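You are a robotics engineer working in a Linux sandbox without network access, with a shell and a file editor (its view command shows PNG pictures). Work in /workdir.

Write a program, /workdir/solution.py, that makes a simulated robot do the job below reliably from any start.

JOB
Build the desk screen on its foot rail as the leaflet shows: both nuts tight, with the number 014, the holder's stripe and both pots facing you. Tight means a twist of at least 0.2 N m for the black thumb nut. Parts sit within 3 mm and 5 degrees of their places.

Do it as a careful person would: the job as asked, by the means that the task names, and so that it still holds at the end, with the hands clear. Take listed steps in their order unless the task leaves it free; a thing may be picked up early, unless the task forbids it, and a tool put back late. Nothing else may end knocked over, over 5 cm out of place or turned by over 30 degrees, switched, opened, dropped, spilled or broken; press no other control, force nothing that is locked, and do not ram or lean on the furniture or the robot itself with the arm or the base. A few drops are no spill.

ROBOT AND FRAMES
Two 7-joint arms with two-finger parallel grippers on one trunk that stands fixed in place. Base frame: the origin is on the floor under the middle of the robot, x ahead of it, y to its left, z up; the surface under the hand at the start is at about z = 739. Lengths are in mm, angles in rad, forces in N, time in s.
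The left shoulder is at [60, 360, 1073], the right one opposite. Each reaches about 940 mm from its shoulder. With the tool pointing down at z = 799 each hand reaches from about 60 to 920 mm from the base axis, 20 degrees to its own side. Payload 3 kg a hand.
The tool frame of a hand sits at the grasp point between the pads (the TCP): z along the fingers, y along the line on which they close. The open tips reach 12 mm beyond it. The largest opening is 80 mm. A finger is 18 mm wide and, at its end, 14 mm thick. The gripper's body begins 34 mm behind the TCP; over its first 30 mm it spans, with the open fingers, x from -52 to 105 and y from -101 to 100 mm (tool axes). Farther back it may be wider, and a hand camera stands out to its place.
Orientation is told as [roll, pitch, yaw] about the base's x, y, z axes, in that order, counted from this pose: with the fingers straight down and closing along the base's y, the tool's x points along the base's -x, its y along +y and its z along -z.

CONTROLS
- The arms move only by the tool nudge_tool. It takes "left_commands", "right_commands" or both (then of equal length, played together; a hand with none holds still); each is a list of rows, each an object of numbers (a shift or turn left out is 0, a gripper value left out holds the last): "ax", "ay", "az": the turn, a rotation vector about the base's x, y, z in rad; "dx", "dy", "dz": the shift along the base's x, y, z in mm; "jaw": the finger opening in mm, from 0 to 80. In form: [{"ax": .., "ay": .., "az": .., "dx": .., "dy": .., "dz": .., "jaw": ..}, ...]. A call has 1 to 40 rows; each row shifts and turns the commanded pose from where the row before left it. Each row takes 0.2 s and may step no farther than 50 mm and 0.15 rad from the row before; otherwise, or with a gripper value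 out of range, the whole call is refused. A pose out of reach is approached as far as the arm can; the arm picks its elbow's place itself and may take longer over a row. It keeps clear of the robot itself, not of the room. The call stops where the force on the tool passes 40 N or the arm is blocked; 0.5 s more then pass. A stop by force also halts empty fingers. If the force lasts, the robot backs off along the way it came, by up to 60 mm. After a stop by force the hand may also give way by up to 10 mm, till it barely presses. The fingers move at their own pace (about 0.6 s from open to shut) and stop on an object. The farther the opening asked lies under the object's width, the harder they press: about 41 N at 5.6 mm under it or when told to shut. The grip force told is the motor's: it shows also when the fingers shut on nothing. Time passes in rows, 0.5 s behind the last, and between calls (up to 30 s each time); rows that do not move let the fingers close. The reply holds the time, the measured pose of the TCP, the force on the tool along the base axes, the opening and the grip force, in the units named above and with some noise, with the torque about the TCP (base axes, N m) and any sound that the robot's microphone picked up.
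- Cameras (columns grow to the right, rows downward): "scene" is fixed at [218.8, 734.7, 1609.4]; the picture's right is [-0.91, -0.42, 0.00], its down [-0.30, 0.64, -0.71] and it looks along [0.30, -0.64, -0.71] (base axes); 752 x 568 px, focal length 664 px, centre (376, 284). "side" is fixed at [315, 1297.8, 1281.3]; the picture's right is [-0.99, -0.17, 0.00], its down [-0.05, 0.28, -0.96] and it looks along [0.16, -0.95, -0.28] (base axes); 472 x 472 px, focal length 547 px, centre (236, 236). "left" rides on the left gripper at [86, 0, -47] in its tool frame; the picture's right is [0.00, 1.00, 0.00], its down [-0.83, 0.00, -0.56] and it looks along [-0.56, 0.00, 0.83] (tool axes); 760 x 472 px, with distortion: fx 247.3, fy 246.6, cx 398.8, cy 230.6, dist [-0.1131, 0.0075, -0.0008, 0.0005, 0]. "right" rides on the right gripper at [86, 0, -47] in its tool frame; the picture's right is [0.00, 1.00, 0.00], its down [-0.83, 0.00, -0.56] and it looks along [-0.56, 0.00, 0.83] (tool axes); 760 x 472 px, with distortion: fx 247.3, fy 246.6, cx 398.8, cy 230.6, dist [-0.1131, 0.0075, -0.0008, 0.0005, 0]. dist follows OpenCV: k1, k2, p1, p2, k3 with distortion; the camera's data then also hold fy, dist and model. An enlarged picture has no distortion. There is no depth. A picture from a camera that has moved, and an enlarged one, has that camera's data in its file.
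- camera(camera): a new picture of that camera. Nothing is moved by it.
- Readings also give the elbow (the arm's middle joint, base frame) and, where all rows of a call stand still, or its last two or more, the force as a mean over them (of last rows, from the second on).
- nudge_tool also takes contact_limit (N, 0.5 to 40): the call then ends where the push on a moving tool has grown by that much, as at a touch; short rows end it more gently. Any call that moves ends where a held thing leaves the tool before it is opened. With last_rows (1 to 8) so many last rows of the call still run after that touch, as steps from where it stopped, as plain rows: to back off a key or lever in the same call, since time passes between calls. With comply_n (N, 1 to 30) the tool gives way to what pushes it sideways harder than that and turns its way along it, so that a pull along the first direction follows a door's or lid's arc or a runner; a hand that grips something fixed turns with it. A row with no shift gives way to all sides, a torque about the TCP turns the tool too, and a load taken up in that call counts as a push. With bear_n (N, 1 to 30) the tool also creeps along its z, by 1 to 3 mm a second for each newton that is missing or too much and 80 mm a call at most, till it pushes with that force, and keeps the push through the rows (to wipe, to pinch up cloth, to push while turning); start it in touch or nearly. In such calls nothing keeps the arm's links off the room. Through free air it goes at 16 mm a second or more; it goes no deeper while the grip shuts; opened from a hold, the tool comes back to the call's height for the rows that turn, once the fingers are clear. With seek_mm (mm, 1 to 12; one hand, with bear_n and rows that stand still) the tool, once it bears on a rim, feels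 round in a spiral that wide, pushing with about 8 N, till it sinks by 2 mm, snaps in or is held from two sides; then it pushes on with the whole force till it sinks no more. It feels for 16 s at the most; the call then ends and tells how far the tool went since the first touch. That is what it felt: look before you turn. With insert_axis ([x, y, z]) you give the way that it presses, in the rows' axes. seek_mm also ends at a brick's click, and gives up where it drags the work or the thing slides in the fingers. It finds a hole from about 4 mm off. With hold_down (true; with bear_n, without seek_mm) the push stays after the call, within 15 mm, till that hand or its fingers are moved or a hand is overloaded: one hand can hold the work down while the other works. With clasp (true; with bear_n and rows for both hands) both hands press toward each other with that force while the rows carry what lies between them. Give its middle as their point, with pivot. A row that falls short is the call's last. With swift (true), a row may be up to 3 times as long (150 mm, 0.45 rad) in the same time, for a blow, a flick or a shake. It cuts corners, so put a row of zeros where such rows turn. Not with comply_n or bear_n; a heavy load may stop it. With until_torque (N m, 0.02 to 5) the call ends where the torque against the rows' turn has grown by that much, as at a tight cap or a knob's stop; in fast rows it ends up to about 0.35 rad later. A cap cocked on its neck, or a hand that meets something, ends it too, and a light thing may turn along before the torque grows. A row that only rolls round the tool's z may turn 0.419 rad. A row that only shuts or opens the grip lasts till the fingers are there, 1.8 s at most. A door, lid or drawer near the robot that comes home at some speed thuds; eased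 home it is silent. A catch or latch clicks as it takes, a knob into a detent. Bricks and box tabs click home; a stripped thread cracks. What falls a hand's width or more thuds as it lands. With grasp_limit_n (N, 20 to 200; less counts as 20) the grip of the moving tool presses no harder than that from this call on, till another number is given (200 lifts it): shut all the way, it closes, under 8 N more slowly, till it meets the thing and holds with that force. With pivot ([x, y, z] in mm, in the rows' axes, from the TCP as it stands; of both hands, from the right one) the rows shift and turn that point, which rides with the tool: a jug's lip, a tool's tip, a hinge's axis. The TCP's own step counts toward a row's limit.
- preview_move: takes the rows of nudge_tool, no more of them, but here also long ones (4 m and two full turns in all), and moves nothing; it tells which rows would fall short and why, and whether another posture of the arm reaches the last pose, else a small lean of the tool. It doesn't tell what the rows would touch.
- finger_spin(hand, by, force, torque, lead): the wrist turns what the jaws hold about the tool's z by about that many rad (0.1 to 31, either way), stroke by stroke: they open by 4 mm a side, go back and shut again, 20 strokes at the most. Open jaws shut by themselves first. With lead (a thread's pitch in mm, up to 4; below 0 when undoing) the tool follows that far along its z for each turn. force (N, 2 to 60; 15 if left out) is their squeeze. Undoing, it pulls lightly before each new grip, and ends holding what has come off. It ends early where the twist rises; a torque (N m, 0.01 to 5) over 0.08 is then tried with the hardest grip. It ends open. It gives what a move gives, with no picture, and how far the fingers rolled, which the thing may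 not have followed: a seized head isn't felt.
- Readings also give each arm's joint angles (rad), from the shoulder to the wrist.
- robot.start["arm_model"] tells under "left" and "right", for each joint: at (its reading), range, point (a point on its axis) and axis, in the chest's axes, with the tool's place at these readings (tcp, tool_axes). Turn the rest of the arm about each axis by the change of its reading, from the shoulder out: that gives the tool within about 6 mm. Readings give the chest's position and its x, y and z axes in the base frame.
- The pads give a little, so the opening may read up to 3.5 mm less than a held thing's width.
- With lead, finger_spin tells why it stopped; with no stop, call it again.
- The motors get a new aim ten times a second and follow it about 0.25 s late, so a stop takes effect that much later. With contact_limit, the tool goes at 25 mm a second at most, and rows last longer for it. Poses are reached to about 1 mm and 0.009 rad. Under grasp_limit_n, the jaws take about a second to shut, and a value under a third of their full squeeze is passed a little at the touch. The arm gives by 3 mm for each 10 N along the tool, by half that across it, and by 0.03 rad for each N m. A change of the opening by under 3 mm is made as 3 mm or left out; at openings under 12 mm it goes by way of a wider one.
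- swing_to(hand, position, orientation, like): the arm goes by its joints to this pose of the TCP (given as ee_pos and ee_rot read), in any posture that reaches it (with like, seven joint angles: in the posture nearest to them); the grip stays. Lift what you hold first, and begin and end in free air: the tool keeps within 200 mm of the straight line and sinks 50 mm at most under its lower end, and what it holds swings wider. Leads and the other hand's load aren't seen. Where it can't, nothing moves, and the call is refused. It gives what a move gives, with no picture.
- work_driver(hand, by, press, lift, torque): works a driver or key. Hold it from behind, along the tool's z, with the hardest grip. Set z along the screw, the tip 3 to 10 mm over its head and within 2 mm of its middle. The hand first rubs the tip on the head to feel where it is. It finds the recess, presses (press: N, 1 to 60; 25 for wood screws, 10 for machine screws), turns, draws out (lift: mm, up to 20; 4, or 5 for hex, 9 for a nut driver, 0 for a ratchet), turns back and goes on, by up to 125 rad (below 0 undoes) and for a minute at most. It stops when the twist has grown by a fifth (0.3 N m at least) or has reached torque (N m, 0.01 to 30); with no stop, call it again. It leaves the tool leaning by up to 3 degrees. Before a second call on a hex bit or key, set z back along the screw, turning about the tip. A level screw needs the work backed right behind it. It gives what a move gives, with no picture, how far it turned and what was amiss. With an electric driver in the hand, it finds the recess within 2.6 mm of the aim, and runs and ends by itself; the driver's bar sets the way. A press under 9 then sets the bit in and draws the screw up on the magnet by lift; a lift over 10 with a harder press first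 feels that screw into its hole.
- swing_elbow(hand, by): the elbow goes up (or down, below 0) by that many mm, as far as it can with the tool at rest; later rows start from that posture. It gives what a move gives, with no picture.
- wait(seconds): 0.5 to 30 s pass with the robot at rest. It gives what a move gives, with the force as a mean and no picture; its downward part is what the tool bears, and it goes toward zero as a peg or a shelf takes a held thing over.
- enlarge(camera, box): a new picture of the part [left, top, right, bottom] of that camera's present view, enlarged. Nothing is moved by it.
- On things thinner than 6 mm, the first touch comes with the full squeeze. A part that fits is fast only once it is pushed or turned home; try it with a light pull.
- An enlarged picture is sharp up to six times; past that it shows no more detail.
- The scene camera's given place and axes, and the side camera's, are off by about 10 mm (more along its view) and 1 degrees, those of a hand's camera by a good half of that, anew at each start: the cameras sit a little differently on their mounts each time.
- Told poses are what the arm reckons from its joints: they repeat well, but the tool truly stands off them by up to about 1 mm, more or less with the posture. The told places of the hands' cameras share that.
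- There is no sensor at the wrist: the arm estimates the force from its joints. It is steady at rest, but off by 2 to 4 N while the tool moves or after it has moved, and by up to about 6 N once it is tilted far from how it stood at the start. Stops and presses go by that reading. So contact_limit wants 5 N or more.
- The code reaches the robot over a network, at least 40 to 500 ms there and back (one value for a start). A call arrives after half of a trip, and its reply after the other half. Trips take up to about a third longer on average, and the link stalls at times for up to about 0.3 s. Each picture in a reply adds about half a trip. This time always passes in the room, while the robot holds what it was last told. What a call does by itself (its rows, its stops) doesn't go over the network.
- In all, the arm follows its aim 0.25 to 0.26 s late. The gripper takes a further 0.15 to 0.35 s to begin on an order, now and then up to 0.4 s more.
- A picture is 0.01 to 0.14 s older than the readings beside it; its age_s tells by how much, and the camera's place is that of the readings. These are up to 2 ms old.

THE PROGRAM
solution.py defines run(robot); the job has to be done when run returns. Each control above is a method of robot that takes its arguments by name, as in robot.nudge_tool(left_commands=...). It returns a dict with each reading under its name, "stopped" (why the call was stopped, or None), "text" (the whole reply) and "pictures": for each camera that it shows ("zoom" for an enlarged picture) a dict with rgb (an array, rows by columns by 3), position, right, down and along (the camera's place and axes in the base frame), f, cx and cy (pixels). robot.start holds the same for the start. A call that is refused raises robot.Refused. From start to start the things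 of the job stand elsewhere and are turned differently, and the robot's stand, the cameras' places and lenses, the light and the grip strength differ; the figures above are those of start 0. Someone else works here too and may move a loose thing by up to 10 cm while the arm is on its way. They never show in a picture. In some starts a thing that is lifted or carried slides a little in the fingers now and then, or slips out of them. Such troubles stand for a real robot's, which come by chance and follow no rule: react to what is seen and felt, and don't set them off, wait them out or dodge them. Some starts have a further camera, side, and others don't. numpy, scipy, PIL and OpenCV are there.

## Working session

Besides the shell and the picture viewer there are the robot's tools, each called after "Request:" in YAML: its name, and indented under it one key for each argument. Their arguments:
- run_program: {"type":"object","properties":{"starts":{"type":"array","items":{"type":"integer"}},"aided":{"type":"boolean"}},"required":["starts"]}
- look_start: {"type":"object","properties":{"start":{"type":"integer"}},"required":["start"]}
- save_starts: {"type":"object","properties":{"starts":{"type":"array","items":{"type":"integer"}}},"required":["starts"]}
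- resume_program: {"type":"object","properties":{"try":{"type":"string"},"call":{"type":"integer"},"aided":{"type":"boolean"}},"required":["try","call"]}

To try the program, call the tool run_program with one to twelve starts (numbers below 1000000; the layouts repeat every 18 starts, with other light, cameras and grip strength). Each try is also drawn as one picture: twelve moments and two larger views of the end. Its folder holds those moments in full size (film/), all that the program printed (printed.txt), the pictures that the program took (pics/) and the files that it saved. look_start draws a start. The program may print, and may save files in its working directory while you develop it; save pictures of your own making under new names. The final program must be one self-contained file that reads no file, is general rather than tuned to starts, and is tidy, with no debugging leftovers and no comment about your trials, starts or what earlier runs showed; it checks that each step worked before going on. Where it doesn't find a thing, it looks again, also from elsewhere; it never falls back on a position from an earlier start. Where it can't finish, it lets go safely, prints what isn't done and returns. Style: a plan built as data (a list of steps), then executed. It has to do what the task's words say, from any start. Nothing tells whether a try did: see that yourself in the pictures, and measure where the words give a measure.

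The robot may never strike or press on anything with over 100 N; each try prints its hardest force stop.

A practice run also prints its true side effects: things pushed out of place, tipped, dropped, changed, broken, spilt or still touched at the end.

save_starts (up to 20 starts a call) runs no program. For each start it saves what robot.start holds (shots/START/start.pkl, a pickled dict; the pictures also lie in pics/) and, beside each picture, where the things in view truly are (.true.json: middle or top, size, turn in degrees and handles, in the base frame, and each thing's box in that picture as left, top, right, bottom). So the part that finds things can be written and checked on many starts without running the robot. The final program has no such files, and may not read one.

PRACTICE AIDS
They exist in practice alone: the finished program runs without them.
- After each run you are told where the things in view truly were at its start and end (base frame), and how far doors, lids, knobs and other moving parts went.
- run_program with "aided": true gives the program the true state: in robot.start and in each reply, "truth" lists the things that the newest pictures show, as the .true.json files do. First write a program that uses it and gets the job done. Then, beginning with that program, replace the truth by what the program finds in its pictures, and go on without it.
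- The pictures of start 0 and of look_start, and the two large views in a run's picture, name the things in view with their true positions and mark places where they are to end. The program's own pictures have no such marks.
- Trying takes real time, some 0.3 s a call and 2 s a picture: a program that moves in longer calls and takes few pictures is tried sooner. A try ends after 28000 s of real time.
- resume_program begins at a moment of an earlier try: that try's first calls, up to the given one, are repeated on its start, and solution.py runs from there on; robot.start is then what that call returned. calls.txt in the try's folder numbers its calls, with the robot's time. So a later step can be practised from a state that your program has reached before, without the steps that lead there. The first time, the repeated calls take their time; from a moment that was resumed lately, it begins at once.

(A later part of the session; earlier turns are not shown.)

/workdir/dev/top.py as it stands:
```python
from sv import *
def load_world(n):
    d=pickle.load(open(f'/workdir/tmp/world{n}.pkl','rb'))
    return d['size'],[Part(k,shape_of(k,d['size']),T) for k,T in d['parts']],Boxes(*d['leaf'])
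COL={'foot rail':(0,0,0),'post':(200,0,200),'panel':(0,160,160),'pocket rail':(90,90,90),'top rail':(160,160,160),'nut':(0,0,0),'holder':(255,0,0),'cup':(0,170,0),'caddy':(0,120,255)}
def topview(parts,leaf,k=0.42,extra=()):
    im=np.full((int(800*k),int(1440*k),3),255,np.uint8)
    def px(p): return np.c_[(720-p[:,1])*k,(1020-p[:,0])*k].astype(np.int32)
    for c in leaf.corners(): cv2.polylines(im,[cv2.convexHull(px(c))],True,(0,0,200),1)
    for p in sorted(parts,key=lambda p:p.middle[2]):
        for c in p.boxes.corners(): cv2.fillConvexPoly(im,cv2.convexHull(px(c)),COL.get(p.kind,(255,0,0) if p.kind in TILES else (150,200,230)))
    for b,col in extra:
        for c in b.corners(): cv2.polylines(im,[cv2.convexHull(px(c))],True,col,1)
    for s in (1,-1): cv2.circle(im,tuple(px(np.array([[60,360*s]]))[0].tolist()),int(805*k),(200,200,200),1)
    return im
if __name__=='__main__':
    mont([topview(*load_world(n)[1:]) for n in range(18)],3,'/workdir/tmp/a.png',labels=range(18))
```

```bash
cd /workdir/dev; cat src/70_skills.py src/80_run.py hooks.py
```

```text
# ---------------------------------------------------------------- looking, carrying and fitting

SURVEY_HEIGHT = 1160.0
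STATIONS = [((480, 60, 0), (480, -480, 0)), ((480, 270, 0), (480, -270, 0)), ((480, 480, 0), (480, -60, 0)),
            ((640, 500, -90), (620, -30, 90)), ((660, 260, -90), (660, -260, 90)),
            ((620, 30, -90), (640, -500, 90))]  # x, y and yaw of the left and the right hand
NUT_PITCH, NUT_TORQUE = 1.0, 0.35


class Trouble(Exception):
    """A move or a check has failed."""


class Builder:
    def __init__(self, robot):
        self.hands = [Hand(robot, name) for name in ("left", "right")]
        self.world, self.surveys = World(), 0
        self.planner = Planner(self.world, self.hands)

    def other(self, hand):
        return self.hands[hand is self.hands[0]]

    # ---- moving

    def check_hold(self, hand):
        part = hand.load
        if part and not -3.8 < hand.width - max(5, self.planner.grips(part).widths[hand.grip]) < 2.5:
            hand.load = part.pose = None
            raise Trouble(f"the {part.kind} isn't between the fingers as it should be")

    def check_move(self, hand):
        self.check_hold(hand)
        if hand.stopped:
            raise Trouble(f"the {hand.name} arm stopped: {hand.stopped}")

    def go(self, hand, *path, **options):
        """A move that should meet nothing."""
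        hand.move(*path, **options)
        self.check_move(hand)

    def travel(self, hand, goal, jaw=None):
        """Goes to the goal round all that is known. False if there is no way."""
        jaw = None if hand.load else jaw or OPEN
        way = self.planner.way(hand, goal, jaw)
        if way is None:
            return False
        stages, postures = way
        if apart(hand.aim, stages[0])[0] > 1:
            self.go(hand, stages[0], stride=35)
        if jaw and abs(jaw - hand.jaw) > 1:
            hand.set_jaw(jaw)
        for stage, joints in zip(stages[1:], postures[1:]):
            hand.swing(stage, joints)
            self.check_move(hand)
        self.go(hand, goal, goal, stride=35)
        return True

    def reach(self, hand, goal, jaw=None):
        self.park(self.other(hand))
        if not self.travel(hand, goal, jaw):
            raise Trouble(f"the {hand.name} hand finds no free way")

    def park(self, hand):
        if apart(hand.aim, hand.parking)[0] > 10 and not self.travel(hand, hand.parking):
            raise Trouble(f"the {hand.name} hand finds no way to stand clear")

    def bring(self, hand, goal, **options):
        """Moves what the hand holds straight to the goal. False if it was stopped."""
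        arrived = hand.move(goal @ inverse(hand.load.pose) @ hand.aim, **options)
        self.check_hold(hand)
        return arrived

    # ---- looking

    def survey(self):
        """Looks the table over with both hands' cameras, each time from other places."""
        if self.surveys and self.world.foot:
            for hand in self.hands:
                self.park(hand)
        elif not self.surveys:
            move_together({hand: pose((*hand.pose[:2, 3], SURVEY_HEIGHT), DOWN) for hand in self.hands})
        views, shift = [], self.planner.random.uniform((-60, -50, -20), (20, 50, 20)) * (self.surveys > 0)
        for station in STATIONS:
            move_together({hand: pose(shift + (x, y, SURVEY_HEIGHT), pointing(np.radians(yaw)))
                           for hand, (x, y, yaw) in zip(self.hands, station)})
            for hand in self.hands:
                hand.calibrate()
                views.append(hand.snap([185, 35, 615, 302]))
        move_together({hand: hand.parking for hand in self.hands})
        self.surveys += 1
        self.world.take_stock(views)
        for hand, view in zip(self.hands, views[-2:]):
            hand.mount = inverse(view.tool) @ view.camera

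    def watch(self, hand, points, screens, facing, count=2):
        """Close views of the points from different sides."""
        views = []
        for _ in range(count):
            if any(self.travel(hand, tool) for tool in self.planner.viewpoints(hand, points, screens, facing, views)[:3]):
                views.append(hand.look(points))
        return views

    def inspect(self, part):
        """Makes sure from near by where and how a loose part lies."""
        world, screens = self.world, self.world.screens(part)
        hand = min(self.hands, key=lambda hand: np.linalg.norm(hand.chain.shoulder - part.middle))
        self.park(self.other(hand))
        views = self.watch(hand, apply(part.pose, thinned(part.shape.edges, 60)[:, :3]), screens, part.pose[:3, 1])
        if views:
            T, merit = Finder(Survey(views, world.table, world.greys)).study(part, screens)
            part.pose = T if merit > 0.25 else None
        if part.pose is None:
            raise Trouble(f"the {part.kind} isn't where it was")

    def seat_of(self, step, part):
        """The part that takes this one nearest to the free hand, and the point where they meet."""
        side = next((-hand.side for hand in self.hands if hand.load), 1)
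        joints = apply(part.pose, self.world.size * np.array(step.joint) * [(k, 1, 1) for k in SIDES])
        joint = joints[np.argmax(side * joints[:, 1])]
        seats = [other for other in self.world.known if other.fixed and other.kind == step.seat]
        return min(seats, key=lambda seat: np.linalg.norm(seat.middle - joint)), joint

    def align(self, view, seat, joint):
        """Shifts a view so that it shows the seat where that is known to be."""
        leeway = (1.5, 1.5, 1.2, 0.003, 0.003, 0.7 / seat.shape.hull.half[0, 0])
        fit = fit_pose(seat.shape, seat.pose, [view], 3.5, leeway, self.world.screens(seat))
        shift = (joint - apply(fit.pose @ inverse(seat.pose), joint)) * (fit.merit > 0.3)
        view.camera, view.screens = shifted(view.camera, shift), view.screens.at(pose(shift))
        return shift

    def sight(self, hand, step=None):
        """Finds with both hands' cameras how the held part stands to its seat. Gives how far off it was."""
        part = hand.load
        seat, joint = self.seat_of(step, part) if step else (part, part.middle)
        points = np.concatenate([apply(thing.pose, thing.shape.edges[:, :3]) for thing in (part, seat)])
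        points = thinned(points[np.linalg.norm(points - joint, axis=1) < 85], 80)
        screens = Boxes.join([hand.boxes] + [other.opaque for other in self.world.known if other not in (part, seat)])
        views = self.watch(self.other(hand), points, screens, hand.pose[:3, 1])
        for view in views:
            view.screens = Boxes.join([view.screens, hand.boxes])
        views.append(hand.look(points))
        expected = part.pose
        if step:
            expected = shifted(expected, [self.align(view, seat, joint) for view in views][-1])
        leeway = leeway_about(expected, hand.pose[:3, 1], 25, 1.5, 0.2, 0.005)
        fit = search_pose(part.shape, expected, views, leeway, self.world.screens(part), hand.grasp[:3, 3])
        if fit.merit < 0.25:
            return 0.0
        corners = part.shape.hull.corners()[0]
        off = np.linalg.norm(apply(fit.pose, corners) - apply(part.pose, corners), axis=1).max()
        part.pose, hand.grasp = fit.pose, inverse(fit.pose) @ hand.pose
        return off

    # ---- taking and leaving

    def opening(self, part, tool, width):
        """The widest opening up to 12 mm a side that keeps the fingers off the other things."""
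        openings = np.minimum(width + np.array([24, 18, 13, 8]), OPEN)
        boxes = hands_at(np.array([tool] * len(openings)), openings, BACK)
        gaps = boxes.gaps(self.world.obstacles([part])[1:], 4.0).reshape(len(openings), -1).min(1)
        return openings[np.argmax(gaps > gaps.max() - 0.5)]

    def pick(self, carry):
        hand, part, grips = carry.hand, carry.part, self.planner.grips(carry.part)
        grip = grips.tools[carry.grip]
        self.reach(hand, part.pose @ grip @ pose(-BACK * Z), self.opening(part, part.pose @ grip, grips.widths[carry.grip]))
        edges = part.shape.edges[:, :3]
        view = hand.look(apply(part.pose, edges[np.linalg.norm(edges - grip[:3, 3], axis=1) < 60]))
        fit = search_pose(part.shape, part.pose, [view], leeway_about(part.pose, Z, 3, 0.5, 0.02, 0.003), self.world.screens(part))
        if fit.support < 0.3:
            part.pose = None
            raise Trouble(f"the {part.kind} isn't under the hand")
        part.pose = fit.pose
        self.go(hand, part.pose @ grip @ pose(-(BACK - 8) * Z))
        self.go(hand, part.pose @ grip, stride=5, contact_limit=10)
        hand.set_jaw(0, grasp_limit_n=30 if part.kind in POTS else 200)
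        miss = inverse(part.pose @ grip) @ hand.pose
        hand.load, hand.grip = part, carry.grip
        hand.grasp = grip @ pose(miss[:3, 3] * (1, 0, 1), turn(rotvec(miss[:3, :3]) * Y))
        self.check_hold(hand)
        self.go(hand, *[shifted(hand.aim, rise * Z) for rise in (2, 5, 9, 14, 20, 30, BACK)])

    def release(self, hand):
        """Opens the fingers and draws them back."""
        part, hand.load = hand.load, None
        hand.set_jaw(self.opening(part, hand.pose, hand.width))
        self.go(hand, hand.aim @ pose(-BACK * Z), stride=12)

    def set_down(self, carry):
        hand, part = carry.hand, carry.part
        self.reach(hand, shifted(carry.goal, BACK * Z) @ hand.grasp)
        if tippy(part.shape, carry.goal):
            self.sight(hand)
        self.bring(hand, shifted(carry.goal, 8 * Z), stride=10, swing=0.05)
        self.bring(hand, shifted(carry.goal, -3 * Z), stride=1.5, contact_limit=6)
        if part.pose[2, 3] - carry.goal[2, 3] < 3:
            landed = carry.goal
        else:
            landed = part.pose
        self.release(hand)
        part.pose = landed

    def slide_in(self, hand, goal, depth, rest):
        """Lowers the held part by feel. False if it is held up more than rest over the goal."""
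        self.bring(hand, shifted(goal, (depth + 5) * Z), stride=8, swing=0.05)
        for height, stride, limit in ((depth - 8, 2, 7), (6, 5, 12), (-3, 2, 10)):
            if hand.load.pose[2, 3] - goal[2, 3] > height + 3 and not hand.stopped:
                self.bring(hand, shifted(goal, height * Z), stride=stride, contact_limit=limit)
        return hand.load.pose[2, 3] - goal[2, 3] < rest

    def seat(self, carry, step):
        hand, part, depth = carry.hand, carry.part, step.depth * self.world.size
        over = shifted(carry.goal, (depth + HOVER) * Z)
        self.reach(hand, over @ hand.grasp)
        for offsets in ([(0, 0)], [(0, 0), (1.5, 0), (-1.5, 0), (0, 1.5), (0, -1.5)]):
            for _ in range(3):
                off = self.sight(hand, step)
                self.bring(hand, over, stride=8, swing=0.05)
                if off < 6:
                    break
            self.park(self.other(hand))
            for offset in offsets:
                if self.slide_in(hand, carry.goal @ pose((*offset, 0)), depth, depth - 3 if part.kind == "nut" else 3):
                    if part.kind == "nut":
                        self.screw(hand, carry.goal)
                    self.release(hand)
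                    part.pose, part.fixed = carry.goal, True
                    return
                self.go(hand, shifted(hand.aim, (over[2, 3] - part.pose[2, 3]) * Z), stride=8)
        raise Trouble(f"the {part.kind} doesn't go in")

    def screw(self, hand, goal):
        """Runs the held nut down its stud and tightens it. Ends holding it."""
        nut, hand.load = hand.load, None
        for _ in range(3):
            hand.use("finger_spin", by=31, lead=NUT_PITCH, torque=NUT_TORQUE, force=35)
            if hand.stopped:
                break
        hand.set_jaw(0, grasp_limit_n=200)
        hand.load = nut
        before = hand.pose
        hand.move(hand.aim @ pose(R=turn(0.6 * Z)), swing=0.02, until_torque=NUT_TORQUE)
        if not hand.stopped or apart(before, hand.pose)[1] > 0.5:
            print("nut not tight?")

    # ---- the steps

    def carry_out(self, carry, step):
        tool = self.planner.grips(carry.part).tools[carry.grip]
        suspect = carry.part.pose @ tool
        try:
            if not carry.hand.load:
                self.pick(carry)
            suspect = carry.goal @ tool
            if carry.seats:
                self.seat(carry, step)
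            else:
                self.set_down(carry)
        except Trouble:
            self.planner.failed.append((carry.hand, suspect))
            raise

    def advance(self, part, step, aside=False, depth=0):
        """Takes the part one carry further, or else clears away what keeps it from that."""
        if not any(hand.load for hand in self.hands):
            self.inspect(part)
        carry = self.planner.route(part, step, aside)
        if carry:
            return self.carry_out(carry, step)
        blocker = self.planner.blocker(part, step) if depth < 3 else None
        if blocker is None:
            raise Trouble(f"there is no way to move the {part.kind}")
        self.advance(blocker, LAST_STEP[blocker.kind], True, depth + 1)

    def next_move(self, step):
        """One move toward the end of the step."""
        world, planner = self.world, self.planner
        for hand in self.hands:
            if hand.load:
                own = hand.load.kind == step.kind
                return self.advance(hand.load, step if own else LAST_STEP[hand.load.kind], not own)
        if not any(part.kind == step.kind for part in world.loose):
            raise Trouble(f"no {step.kind} is in sight")
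        part = min((part for part in world.loose if part.kind == step.kind),
                   key=lambda part: min(50, (planner.rate_pick(part) + planner.rate_seat(part, step)).min())
                   + min(50, planner.rate_pick(part).min()))
        for other in world.loose:
            if other is not part and planner.shut_in(other, step):
                return self.advance(other, LAST_STEP[other.kind], True)
        self.advance(part, step)

    def done(self, step):
        return any(part.fixed and part.kind == step.kind and apart(part.pose, self.planner.place_of(step))[0] < 5
                   for part in self.world.known)

    def recover(self):
        """Frees the empty hands, and looks the table over if both are empty."""
        for hand in self.hands:
            if not hand.load and hand.jaw == 0:
                self.release(hand)
        if not any(hand.load for hand in self.hands):
            self.survey()

    def perform(self, step):
        """Works at the step till it is done. False if it gives up."""
        troubles, upset = 0, False
        for _ in range(25):
            if self.done(step) or troubles > 6:
                break
            try:
                if upset:
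                    self.recover()
                upset = False
                self.next_move(step)
            except Trouble as trouble:
                print(f"{step.name}: {trouble}")
                troubles, upset = troubles + 1, True
        return self.done(step)
def run(robot):
    builder = Builder(robot)
    builder.survey()
    for number, step in enumerate(PLAN):
        if not builder.perform(step):
            print("Not done:", ", ".join(step.name for step in PLAN[number:]))
            break
    for hand in builder.hands:
        builder.park(hand)
# dev hooks: logging and overlays
import time, pickle, os, traceback
np.set_printoptions(precision=1,suppress=True,linewidth=220)
_log=open('log.txt','w'); _state=dict(n=0,t=0.0,calls=0,t0=time.time(),views=[],b=None)
_print=print
def log(*a): _print('[%4.0f c%d]'%(_state['t'],_state['calls']),*a,file=_log,flush=True)
def print(*a): log('PRINT',*a); _print(*a)
def _delta(A,B):
    D=inverse(A)@B; return np.r_[D[:3,3],rotvec(D[:3,:3])*1000]
_NAMES={'post':'grooved post','panel':'cloth panel','nut':'black thumb nut','holder':'blue number holder','tile 0':'figure zero tile','tile 1':'figure one tile','tile 4':'figure four tile','cup':'green pen cup','caddy':'orange clip caddy'}
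def _err(p,T=None):
    T=p.pose if T is None else T; tr=[t for v in _state['views'][-3:] for t in getattr(v,'truth',None) or [] if t['name']==_NAMES.get(p.kind,p.kind) and 'centre' in t]
    if T is None or not tr: return ''
    c=apply(T,p.shape.hull.middle[0]); t=min(tr[::-1],key=lambda t:np.linalg.norm(c-t['centre'])//60)
    tilt=np.degrees(np.arccos(np.clip(T[2,2],-1,1))); yaw=np.degrees(np.arctan2(T[1,0],T[0,0])); per=180 if p.kind in ('post','panel','top rail') else 360
    dy=0 if p.kind=='nut' or abs(T[2,0])>.9 else (yaw-t['yaw']+per/2)%per-per/2; e=np.r_[c-t['centre'],dy,tilt-t['tilt']]
    return ('err' if np.abs(e).max()<2.6 else 'ERR')+'(%.1f %.1f %.1f|%.0f %.0f)'%tuple(e)
def _overlay(views,items,tag):
    ims=[]
    for v in views:
        im=np.clip(v.rgb[...,::-1]*1.4,0,255).astype(np.uint8).copy()
        for k,(shape,T) in enumerate(items):
            if T is None: continue
            q,_,seen=shape.outline(apply(inverse(T),v.eye),shape.edges); Q=apply(T,q[seen]); Q=Q[~v.screens.hide(v.eye,Q)]
            px,d=v.project(Q)
            for u,w in px[v.shows(px,d)]: cv2.circle(im,(int(u*16),int(w*16)),8,[(0,0,255),(255,0,255),(255,255,0)][k%3],-1,cv2.LINE_AA,4)
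        ims.append(cv2.resize(im,(760,472)))
    if not ims: return ''
    ims+=[0*ims[0]]*(-len(ims)%min(3,len(ims)))
    name='o%03d_%s.jpg'%(_state['n'],tag.replace(' ','')); _state['n']+=1
    cv2.imwrite(name,np.vstack([np.hstack(ims[i:i+3]) for i in range(0,len(ims),3)])); 
    b=_state['b']
    pickle.dump(dict(views=[dict(rgb=cv2.imencode('.jpg',v.rgb,[1,95,cv2.IMWRITE_JPEG_SAMPLING_FACTOR,cv2.IMWRITE_JPEG_SAMPLING_FACTOR_444])[1],f=v.f,centre=v.centre,camera=getattr(v,'camera0',v.camera),tool=v.tool,hand=v.hand,truth=getattr(v,'truth',None),screens=(v.screens.middle,v.screens.axes,v.screens.half)) for v in views],world=_state.get('before'),after=_world(b)),open(name[:-4]+'.pkl','wb'))
    return name[:4]
def _world(b):
    w=b.world
    return dict(size=w.size,table=w.table,greys=w.greys,leaf=(w.leaflets.middle,w.leaflets.axes,w.leaflets.half),parts=[(p.kind,p.pose,p.merit,p.fixed) for p in w.parts],
      hands=[(h.mount,h.pose,w.parts.index(h.load) if h.load else None,h.grip,h.grasp,h.jaw,h.joints,h.width) for h in b.hands])
def _wrap(cls,name):
    def deco(f):
        old=getattr(cls,name); setattr(cls,name,lambda *a,**k:f(old,*a,**k))
    return deco
class _Robot:
    def __init__(s,r): s.r=r; s.start=r.start; s.Refused=r.Refused
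    def __getattr__(s,k):
        def call(**a):
            _state['calls']+=1
            try: out=getattr(s.r,k)(**a)
            except s.Refused as e: log('REFUSED',k,str(e)[:200]); raise
            if out.get('truth'): _state['truth']=out['truth']
            t=_state['t']; _state['t']=out.get('t',t)
            if k=='swing_to':
                e=np.abs(np.array(out[a['hand']+'_joint angles'])-a['like']).max()
                if e>0.12 or VERB: log('   swing',a['hand'],'dt %.1f err %.2f'%(_state['t']-t,e))
            extra=[l for l in out['text'].split('\n') if l and not l.startswith(('left_','right_','chest','t:','stopped','hardest','stops so','left joints','right joints','truth'))] if k not in('enlarge','camera') else []
            if out.get('stopped') or extra:
                h='left' if 'left_commands' in a or a.get('hand')=='left' else 'right'
                log('   stop',k,h,str(out.get('stopped'))[:90],'F',np.array(out[h+'_ft_force']),'M',np.array(out[h+'_torque'])*1000,'w',out[h+'_gripper_width'],' '.join(extra)[:200])
            return out
        return call
VERB=False
_search_pose=search_pose
def search_pose(shape,T,views,*a,**k):
    f=_search_pose(shape,T,views,*a,**k); _state['fit']=f; _state['fitviews']=views
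    log('   search merit %.2f n %d'%(f.merit,f.samples),_delta(T@pose(shape.middle),f.pose@pose(shape.middle)),'sd',np.sqrt(np.diag(f.doubt))*[1,1,1,1e3,1e3,1e3],*[_err(p,f.pose) for p in _state['b'].world.parts if p.shape is shape][:1]); return f
@_wrap(Hand,'snap')
def _(old,s,box):
    v=old(s,box); v.camera0=v.camera; v.truth=_state.pop('truth',None); _state['views'].append(v); return v
@_wrap(Builder,'survey')
def _(old,s):
    _state['b']=s; _state['before']=_world(s); old(s); w=s.world
    n=_overlay([v for v in _state['views'] if v.f<460][-12:],[(p.shape,p.pose) for p in w.known],'survey'); _state['views']=[]
    log('survey',n,'size %.3f table %.1f'%(w.size,w.table),[h.calibrated for h in s.hands],' '.join('%s%s%.0f%s'%(p.kind[:2]+p.kind[-1],'!' if p.pose is None else ':',100*p.merit,'' if p.pose is None else p.middle[:2].round().astype(int)) for p in w.parts if not p.fixed))
@_wrap(Finder,'study')
def _(old,s,part,others):
    T,m=old(s,part,others); log('  study',part.kind,'merit %.2f'%m,_delta(part.pose@pose(part.shape.middle),T@pose(part.shape.middle)),'low %.1f'%(lowest(part.shape,T)-s.survey.table),_err(part,T),_overlay(s.survey.views,[(part.shape,T)],'study '+part.kind)); return T,m
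@_wrap(Builder,'inspect')
def _(old,s,*a):
    _state['before']=_world(s); _state['views']=[]; return old(s,*a)
@_wrap(Builder,'align')
def _(old,s,view,seat,joint):
    r=old(s,view,seat,joint); _state['seat']=seat; _state['shifts'].append(r); return r
@_wrap(Builder,'sight')
def _(old,s,hand,step=None):
    _state['before']=_world(s); _state['seat']=None; _state['shifts']=[]; part=hand.load; r=old(s,hand,step); seat=_state['seat']
    log('  sight off %.1f'%r,_err(part),'shifts',*_state['shifts'],_overlay(_state['fitviews'],[(part.shape,_state['fit'].pose)]+([(seat.shape,seat.pose)] if seat else []),'sight '+part.kind)); return r
@_wrap(Builder,'pick')
def _(old,s,c):
    _state['before']=_world(s); _state['fit']=None
    try: old(s,c)
    finally: log('  picked w %.1f'%c.hand.width,'F',c.hand.force,_overlay(_state['fitviews'],[(c.part.shape,_state['fit'].pose)],'pre '+c.part.kind) if _state['fit'] else '')
@_wrap(Builder,'bring')
def _(old,s,hand,goal,**k):
    part=hand.load; r=old(s,hand,goal,**k); log('   bring',r,_delta(goal,part.pose),'F',hand.force,'M',(hand.torque*1000).round()); return r
@_wrap(Builder,'slide_in')
def _(old,s,hand,goal,*a):
    part=hand.load; r=old(s,hand,goal,*a); log('  slide_in',r,_delta(goal,part.pose)); return r
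@_wrap(Builder,'screw')
def _(old,s,hand,goal):
    part=hand.load
    try: return old(s,hand,goal)
    finally: log('  screwed: tcp over goal %.1f'%(hand.pose[2,3]-goal[2,3]),'M',hand.torque*1000)
@_wrap(Builder,'carry_out')
def _(old,s,c,step):
    g=s.planner.grips(c.part); a,b=c.part.pose@g.tools[c.grip],c.goal@g.tools[c.grip]
    tilt=lambda T:np.degrees(np.arccos(np.clip(-T[2,2],-1,1)))
    log('CARRY %s: %s from %s %s w%.1f tilt %.0f>%.0f at %s cost %.1f %s'%(step.name,c.part.kind,c.part.middle.round(),c.hand.name,g.widths[c.grip],tilt(a),tilt(b),g.tools[c.grip][:3,3].round(),c.cost,'SEAT' if c.seats else 'to %s up %s'%(c.goal[:2,3].round(),c.goal[2,:3].round())))
    return old(s,c,step)
@_wrap(Builder,'next_move')
def _(old,s,step):
    pickle.dump((_world(s),s.world.bare if s.world.bare is None else np.packbits(s.world.bare)),open('state%d.pkl'%_state['calls'],'wb')); log('MOVE',step.name,'real %.0f cpu %.0f'%(time.time()-_state['t0'],time.process_time())); return old(s,step)
_run=run
STOP_AFTER=None; RESUME=None
def run(robot):
    robot=_Robot(robot)
    if STOP_AFTER: 
        old=Builder.perform; Builder.perform=lambda s,step: PLAN.index(step)<STOP_AFTER and old(s,step)
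    if RESUME:
        name,call=RESUME; now=robot.start; robot.start=pickle.load(open(f'/workdir/runs/{name}/first.pkl','rb')); _state['calls']=call
        d,bare=pickle.load(open(f'/workdir/runs/{name}/state{call}.pkl','rb')); survey=Builder.survey
        def restore(s):
            Builder.survey=survey; _state['b']=s; w=s.world; s.surveys=1
            w.size,w.table,w.greys,w.leaflets=d['size'],d['table'],d['greys'],Boxes(*d['leaf']); w.bare=np.unpackbits(bare)[:CELLS.prod()].reshape(CELLS)>0
            w.parts=[Part(k,shape_of(k,w.size),T,m,f) for k,T,m,f in d['parts']]; w.foot=w.parts[0]
            for h,(mount,_,load,grip,grasp,jaw,_,_) in zip(s.hands,d['hands']):
                h.read(now); h.aim,h.mount,h.calibrated,h.grip,h.grasp,h.jaw=h.pose,mount,True,grip,grasp,jaw; h.load=None if load is None else w.parts[load]
        Builder.survey=restore
    pickle.dump({k:({c:{**p,'rgb':np.zeros(p['rgb'].shape[:2]+(0,),np.uint8)} for c,p in v.items()} if k=='pictures' else v) for k,v in robot.start.items()},open('first.pkl','wb'))
    try: _run(robot)
    except Exception: log(traceback.format_exc()); _print('CRASH',traceback.format_exc()[-400:])
    log('END real %.0f cpu %.0f'%(time.time()-_state['t0'],time.process_time()))
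    if _state['b']: pickle.dump(_world(_state['b']),open('final.pkl','wb'))
```

```bash
cd /workdir/dev; cat ed.py rp.py fake.py all.sh; ls ../runs | tail -12
```

```text
def sub(f,a,b,n=1):
    import glob
    f=f if '/' in f or f.endswith('.py') else glob.glob(f'/workdir/dev/src/{f}*')[0]
    s=open(f).read(); assert s.count(a)>=1,(f,a); assert n!=1 or s.count(a)==1,('many',f,a); open(f,'w').write(s.replace(a,b))
def span(f,a,z,b):
    """replace from the start of a up to the start of z (z None: end)"""
    import glob
    f=f if '/' in f or f.endswith('.py') else glob.glob(f'/workdir/dev/src/{f}*')[0]
    s=open(f).read(); assert s.count(a)==1,(f,a,s.count(a)); i=s.index(a); j=len(s) if z is None else s.index(z,i+1); open(f,'w').write(s[:i]+b+s[j:])
"""replay helpers for saved runs"""
from lib import *
class _R:
    class Refused(Exception): pass
def builder(run,d,bare=None):
    r=_R(); r.start=pickle.load(open(f'/workdir/runs/{run}/first.pkl','rb')); b=Builder(r); w=b.world
    w.size,w.table,w.greys,w.leaflets=d['size'],d['table'],d['greys'],Boxes(*d['leaf'])
    if bare is not None: w.bare=np.unpackbits(bare)[:CELLS.prod()].reshape(CELLS)>0
    sh={}
    w.parts=[Part(k,sh.setdefault(k,None) or sh.__setitem__(k,shape_of(k,w.size)) or sh[k],T,m,f) for k,T,m,f in d['parts']]; w.foot=w.parts[0] if w.parts else None
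    for h,(mount,T,load,grip,grasp,jaw,q,width) in zip(b.hands,d['hands']):
        h.pose=h.aim=T; h.mount,h.calibrated,h.grip,h.grasp,h.jaw,h.joints,h.width=mount,True,grip,grasp,jaw,q,width; h.load=None if load is None else w.parts[load]
    return b
def state(run,call):
    return builder(run,*pickle.load(open(f'/workdir/runs/{run}/state{call}.pkl','rb')))
def shot(run,n):
    f=glob.glob(f'/workdir/runs/{run}/o{n:03d}*.pkl')[0] if isinstance(n,int) else n; d=pickle.load(open(f,'rb'))
    views=[View(dict(rgb=cv2.imdecode(v['rgb'],1),f=v['f'],cx=v['centre'][0]+.5,cy=v['centre'][1]+.5),v['camera'],v['tool'],Boxes(*v['screens']),v['hand']) for v in d['views']]
    return views,d
def crop(v,items,at,r=22,n=400,gain=None):
    c,d=v.project(np.array([at])); k=n/2/(r*v.f/d[0]); M=np.array([[k,0,n/2-k*c[0,0]],[0,k,n/2-k*c[0,1]]])
    im=cv2.warpAffine(v.rgb[...,::-1],M,(n,n),flags=cv2.INTER_CUBIC).astype(float); im=np.clip(255*(im/np.percentile(im,97))**0.6,0,255).astype(np.uint8).copy()
    for j,(sh,T) in enumerate(items):
        p,_,seen=sh.outline(apply(inverse(T),v.eye),sh.edges); px,_=v.project(apply(T,p[seen]))
        for u,w in px@M[:,:2].T+M[:,2]:
            if abs(u)<2000 and abs(w)<2000: cv2.circle(im,(int(u*16),int(w*16)),14,[(255,255,0),(0,255,0)][j%2],-1,cv2.LINE_AA,4)
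    return im[::-1,::-1].copy()
"""Kinematic stand-in for the robot, to test the planner offline."""
from top import *
from det import NAMES
def true_world(n):
    size,parts,L=load_world(n); tr=truth(n); table=parts[0].pose[2,3]
    out=[parts[0]]
    for kind in KIT+STANDS:
        if any(p.kind==kind for p in out): continue
        for t in [t for t in tr if t['name']==NAMES.get(kind,kind)]:
            sh=shape_of(kind,size); near=min([p for p in parts if p.kind==kind],key=lambda p:np.linalg.norm(p.middle-t['centre']))
            if t['tilt']<1:
                T=pose(t['centre'],turn(np.radians(t['yaw'])*Z))@pose(-sh.hull.middle[0]); S=on_table(sh,T,table,2.5); T=T if S is None else S
            else:
                T=near.pose
                if kind=='holder' and t['tilt']<45 and np.cos(np.radians(t['yaw'])-np.arctan2(T[1,0],T[0,0]))<0: T=T@pose(R=turn(np.pi*Z))
            out.append(Part(kind,sh,T))
    out[0].fixed=True
    return size,table,out,L
class Robot:
    class Refused(Exception): pass
    def __init__(s,n):
        s.start=pickle.load(open(f'/workdir/shots/{n}/start.pkl','rb')); s.state={k:v for k,v in s.start.items()}; s.t=0; s.swings=0
    def set(s,h,T,q):
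        s.state[h+'_ee_pos']=T[:3,3]; s.state[h+'_ee_rot']=Rotation.from_matrix(T[:3,:3]@DOWN.T).as_euler('xyz'); s.state[h+'_joint angles']=q
    def nudge_tool(s,left_commands=None,right_commands=None,**kw):
        s.state['stopped']='twist' if 'until_torque' in kw else None
        for h,rows in zip(s.b.hands,(left_commands,right_commands)):
            if not rows: continue
            s.t+=0.7+0.2*len(rows); T=h.aim.copy(); q=h.joints
            for r in rows[:3] if 'until_torque' in kw else rows:
                T=pose(T[:3,3]+[r['dx'],r['dy'],r['dz']],turn([r['ax'],r['ay'],r['az']])@T[:3,:3])
                assert np.linalg.norm([r['dx'],r['dy'],r['dz']])<=50 and np.linalg.norm([r['ax'],r['ay'],r['az']])<=.15
                (q,),(room,)=h.chain.solve(T[None],q[None],6)
                if 'jaw' in r: s.state[h.name+'_gripper_width']=r['jaw'] or s.width
                if room<-0.5: T=h.chain.forward(q[None])[0][0]; print('   short',h.name,q); break
            s.set(h.name,T,q)
        return s.state
    def swing_to(s,hand,position,orientation,like):
        h=s.b.hands[hand=='right']; T=pose(position,Rotation.from_euler('xyz',orientation).as_matrix()@DOWN); s.swings+=1; s.t+=3
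        s.set(hand,T,h.chain.solve(T[None],np.array([like]),10)[0][0]); return s.state
    def finger_spin(s,**k): s.state['stopped']='twist'; return s.state
class Fake(Builder):
    def survey(s): 
        if not s.surveys: move_together({h:h.parking for h in s.hands})
        s.surveys+=1
    def inspect(s,part):
        hand=min(s.hands,key=lambda hand: np.linalg.norm(hand.chain.shoulder-part.middle)); s.park(s.other(hand))
        v=s.watch(hand,apply(part.pose,thinned(part.shape.edges,60)[:,:3]),s.world.screens(part),part.pose[:3,1])
        if len(v)<2: print('   inspect views',len(v),part.kind)
    def watch(s,*a,**k):
        v=Builder.watch(s,*a,**k)
        if len(v)<2: print('   views',len(v))
        return v
    def carry_out(s,c,step):
        g=s.planner.grips(c.part); a,b=c.part.pose@g.tools[c.grip],c.goal@g.tools[c.grip]; s.robot.width=g.widths[c.grip]
        tilt=lambda T:np.degrees(np.arccos(np.clip(-T[2,2],-1,1)))
        if not c.seats or c.cost>6.5 or VERBOSE: print('  %-11s %-11s %s w%.0f tilt %.0f>%.0f at %s cost %.1f %s'%(step.name,c.part.kind,c.hand.name[0],g.widths[c.grip],tilt(a),tilt(b),g.tools[c.grip][:3,3].round(),c.cost,'SEAT' if c.seats else 'to %s up %s'%(c.goal[:2,3].round(),c.goal[2,:3].round())),flush=True)
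        if not c.seats: s.extra.append((c.part.shape.boxes.at(c.goal),(0,0,255)))
        Builder.carry_out(s,c,step)
VERBOSE=False
import lib
class V: 
    def __init__(s,h): s.camera=h.pose@h.mount; s.eye=s.camera[:3,3]; s.screens=Boxes()
Hand.look=lambda s,*a:V(s)
lib.search_pose=lambda shape,T,*a:Fit(T,1,1000)
lib.fit_pose=lambda shape,T,*a:Fit(T,1,1000)
def make(n):
    r=Robot(n); b=r.b=Fake(r); b.robot=r; w=b.world; w.size,w.table,w.parts,w.leaflets=true_world(n); w.foot=w.parts[0]; b.extra=[]
    f=f'/workdir/tmp/bare{n}.npy'
    if not os.path.exists(f):
        S=Survey(survey(n),w.table); S.cover(w.leaflets)
        for p in w.parts: S.cover(p.boxes,p.shape.faces[:,6])
        np.save(f,S.bare_table(Boxes.join(p.boxes for p in w.loose if p.kind!='panel')))
    w.bare=np.load(f); b.survey(); return b
def go(n):
    t=time.time(); b=make(n); print('LAYOUT',n); first=[Part(p.kind,p.shape,p.pose) for p in b.world.parts]
    for step in PLAN:
        if not b.perform(step): print('  FAILED',step.name); break
    print('  cpu %.0f sim %.0f swings %d'%(time.time()-t,b.robot.t,b.robot.swings))
    cv2.imwrite(f'/workdir/tmp/plan{n}.png',topview(first,b.world.leaflets,extra=b.extra))
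if __name__=='__main__':
    VERBOSE=len(sys.argv)==2
    for n in map(int,sys.argv[1:]): go(n)
#!/bin/bash
# all.sh script : runs script on layouts 0..17 on two cores
cd /workdir/dev; export OMP_NUM_THREADS=1 OPENBLAS_NUM_THREADS=1
python3 $1 ${2:-0 1 2 3 4 5 6 7 8} > ../tmp/d0.txt 2>&1 & python3 $1 ${3:-9 10 11 12 13 14 15 16 17} > ../tmp/d1.txt 2>&1; wait; cat ../tmp/d0.txt ../tmp/d1.txt
022_start16
022_start17
023_start4
023_start9
024_start0
024_start1
024_start14
024_start4
024_start7
024_start9
025_start7
026_start7
```

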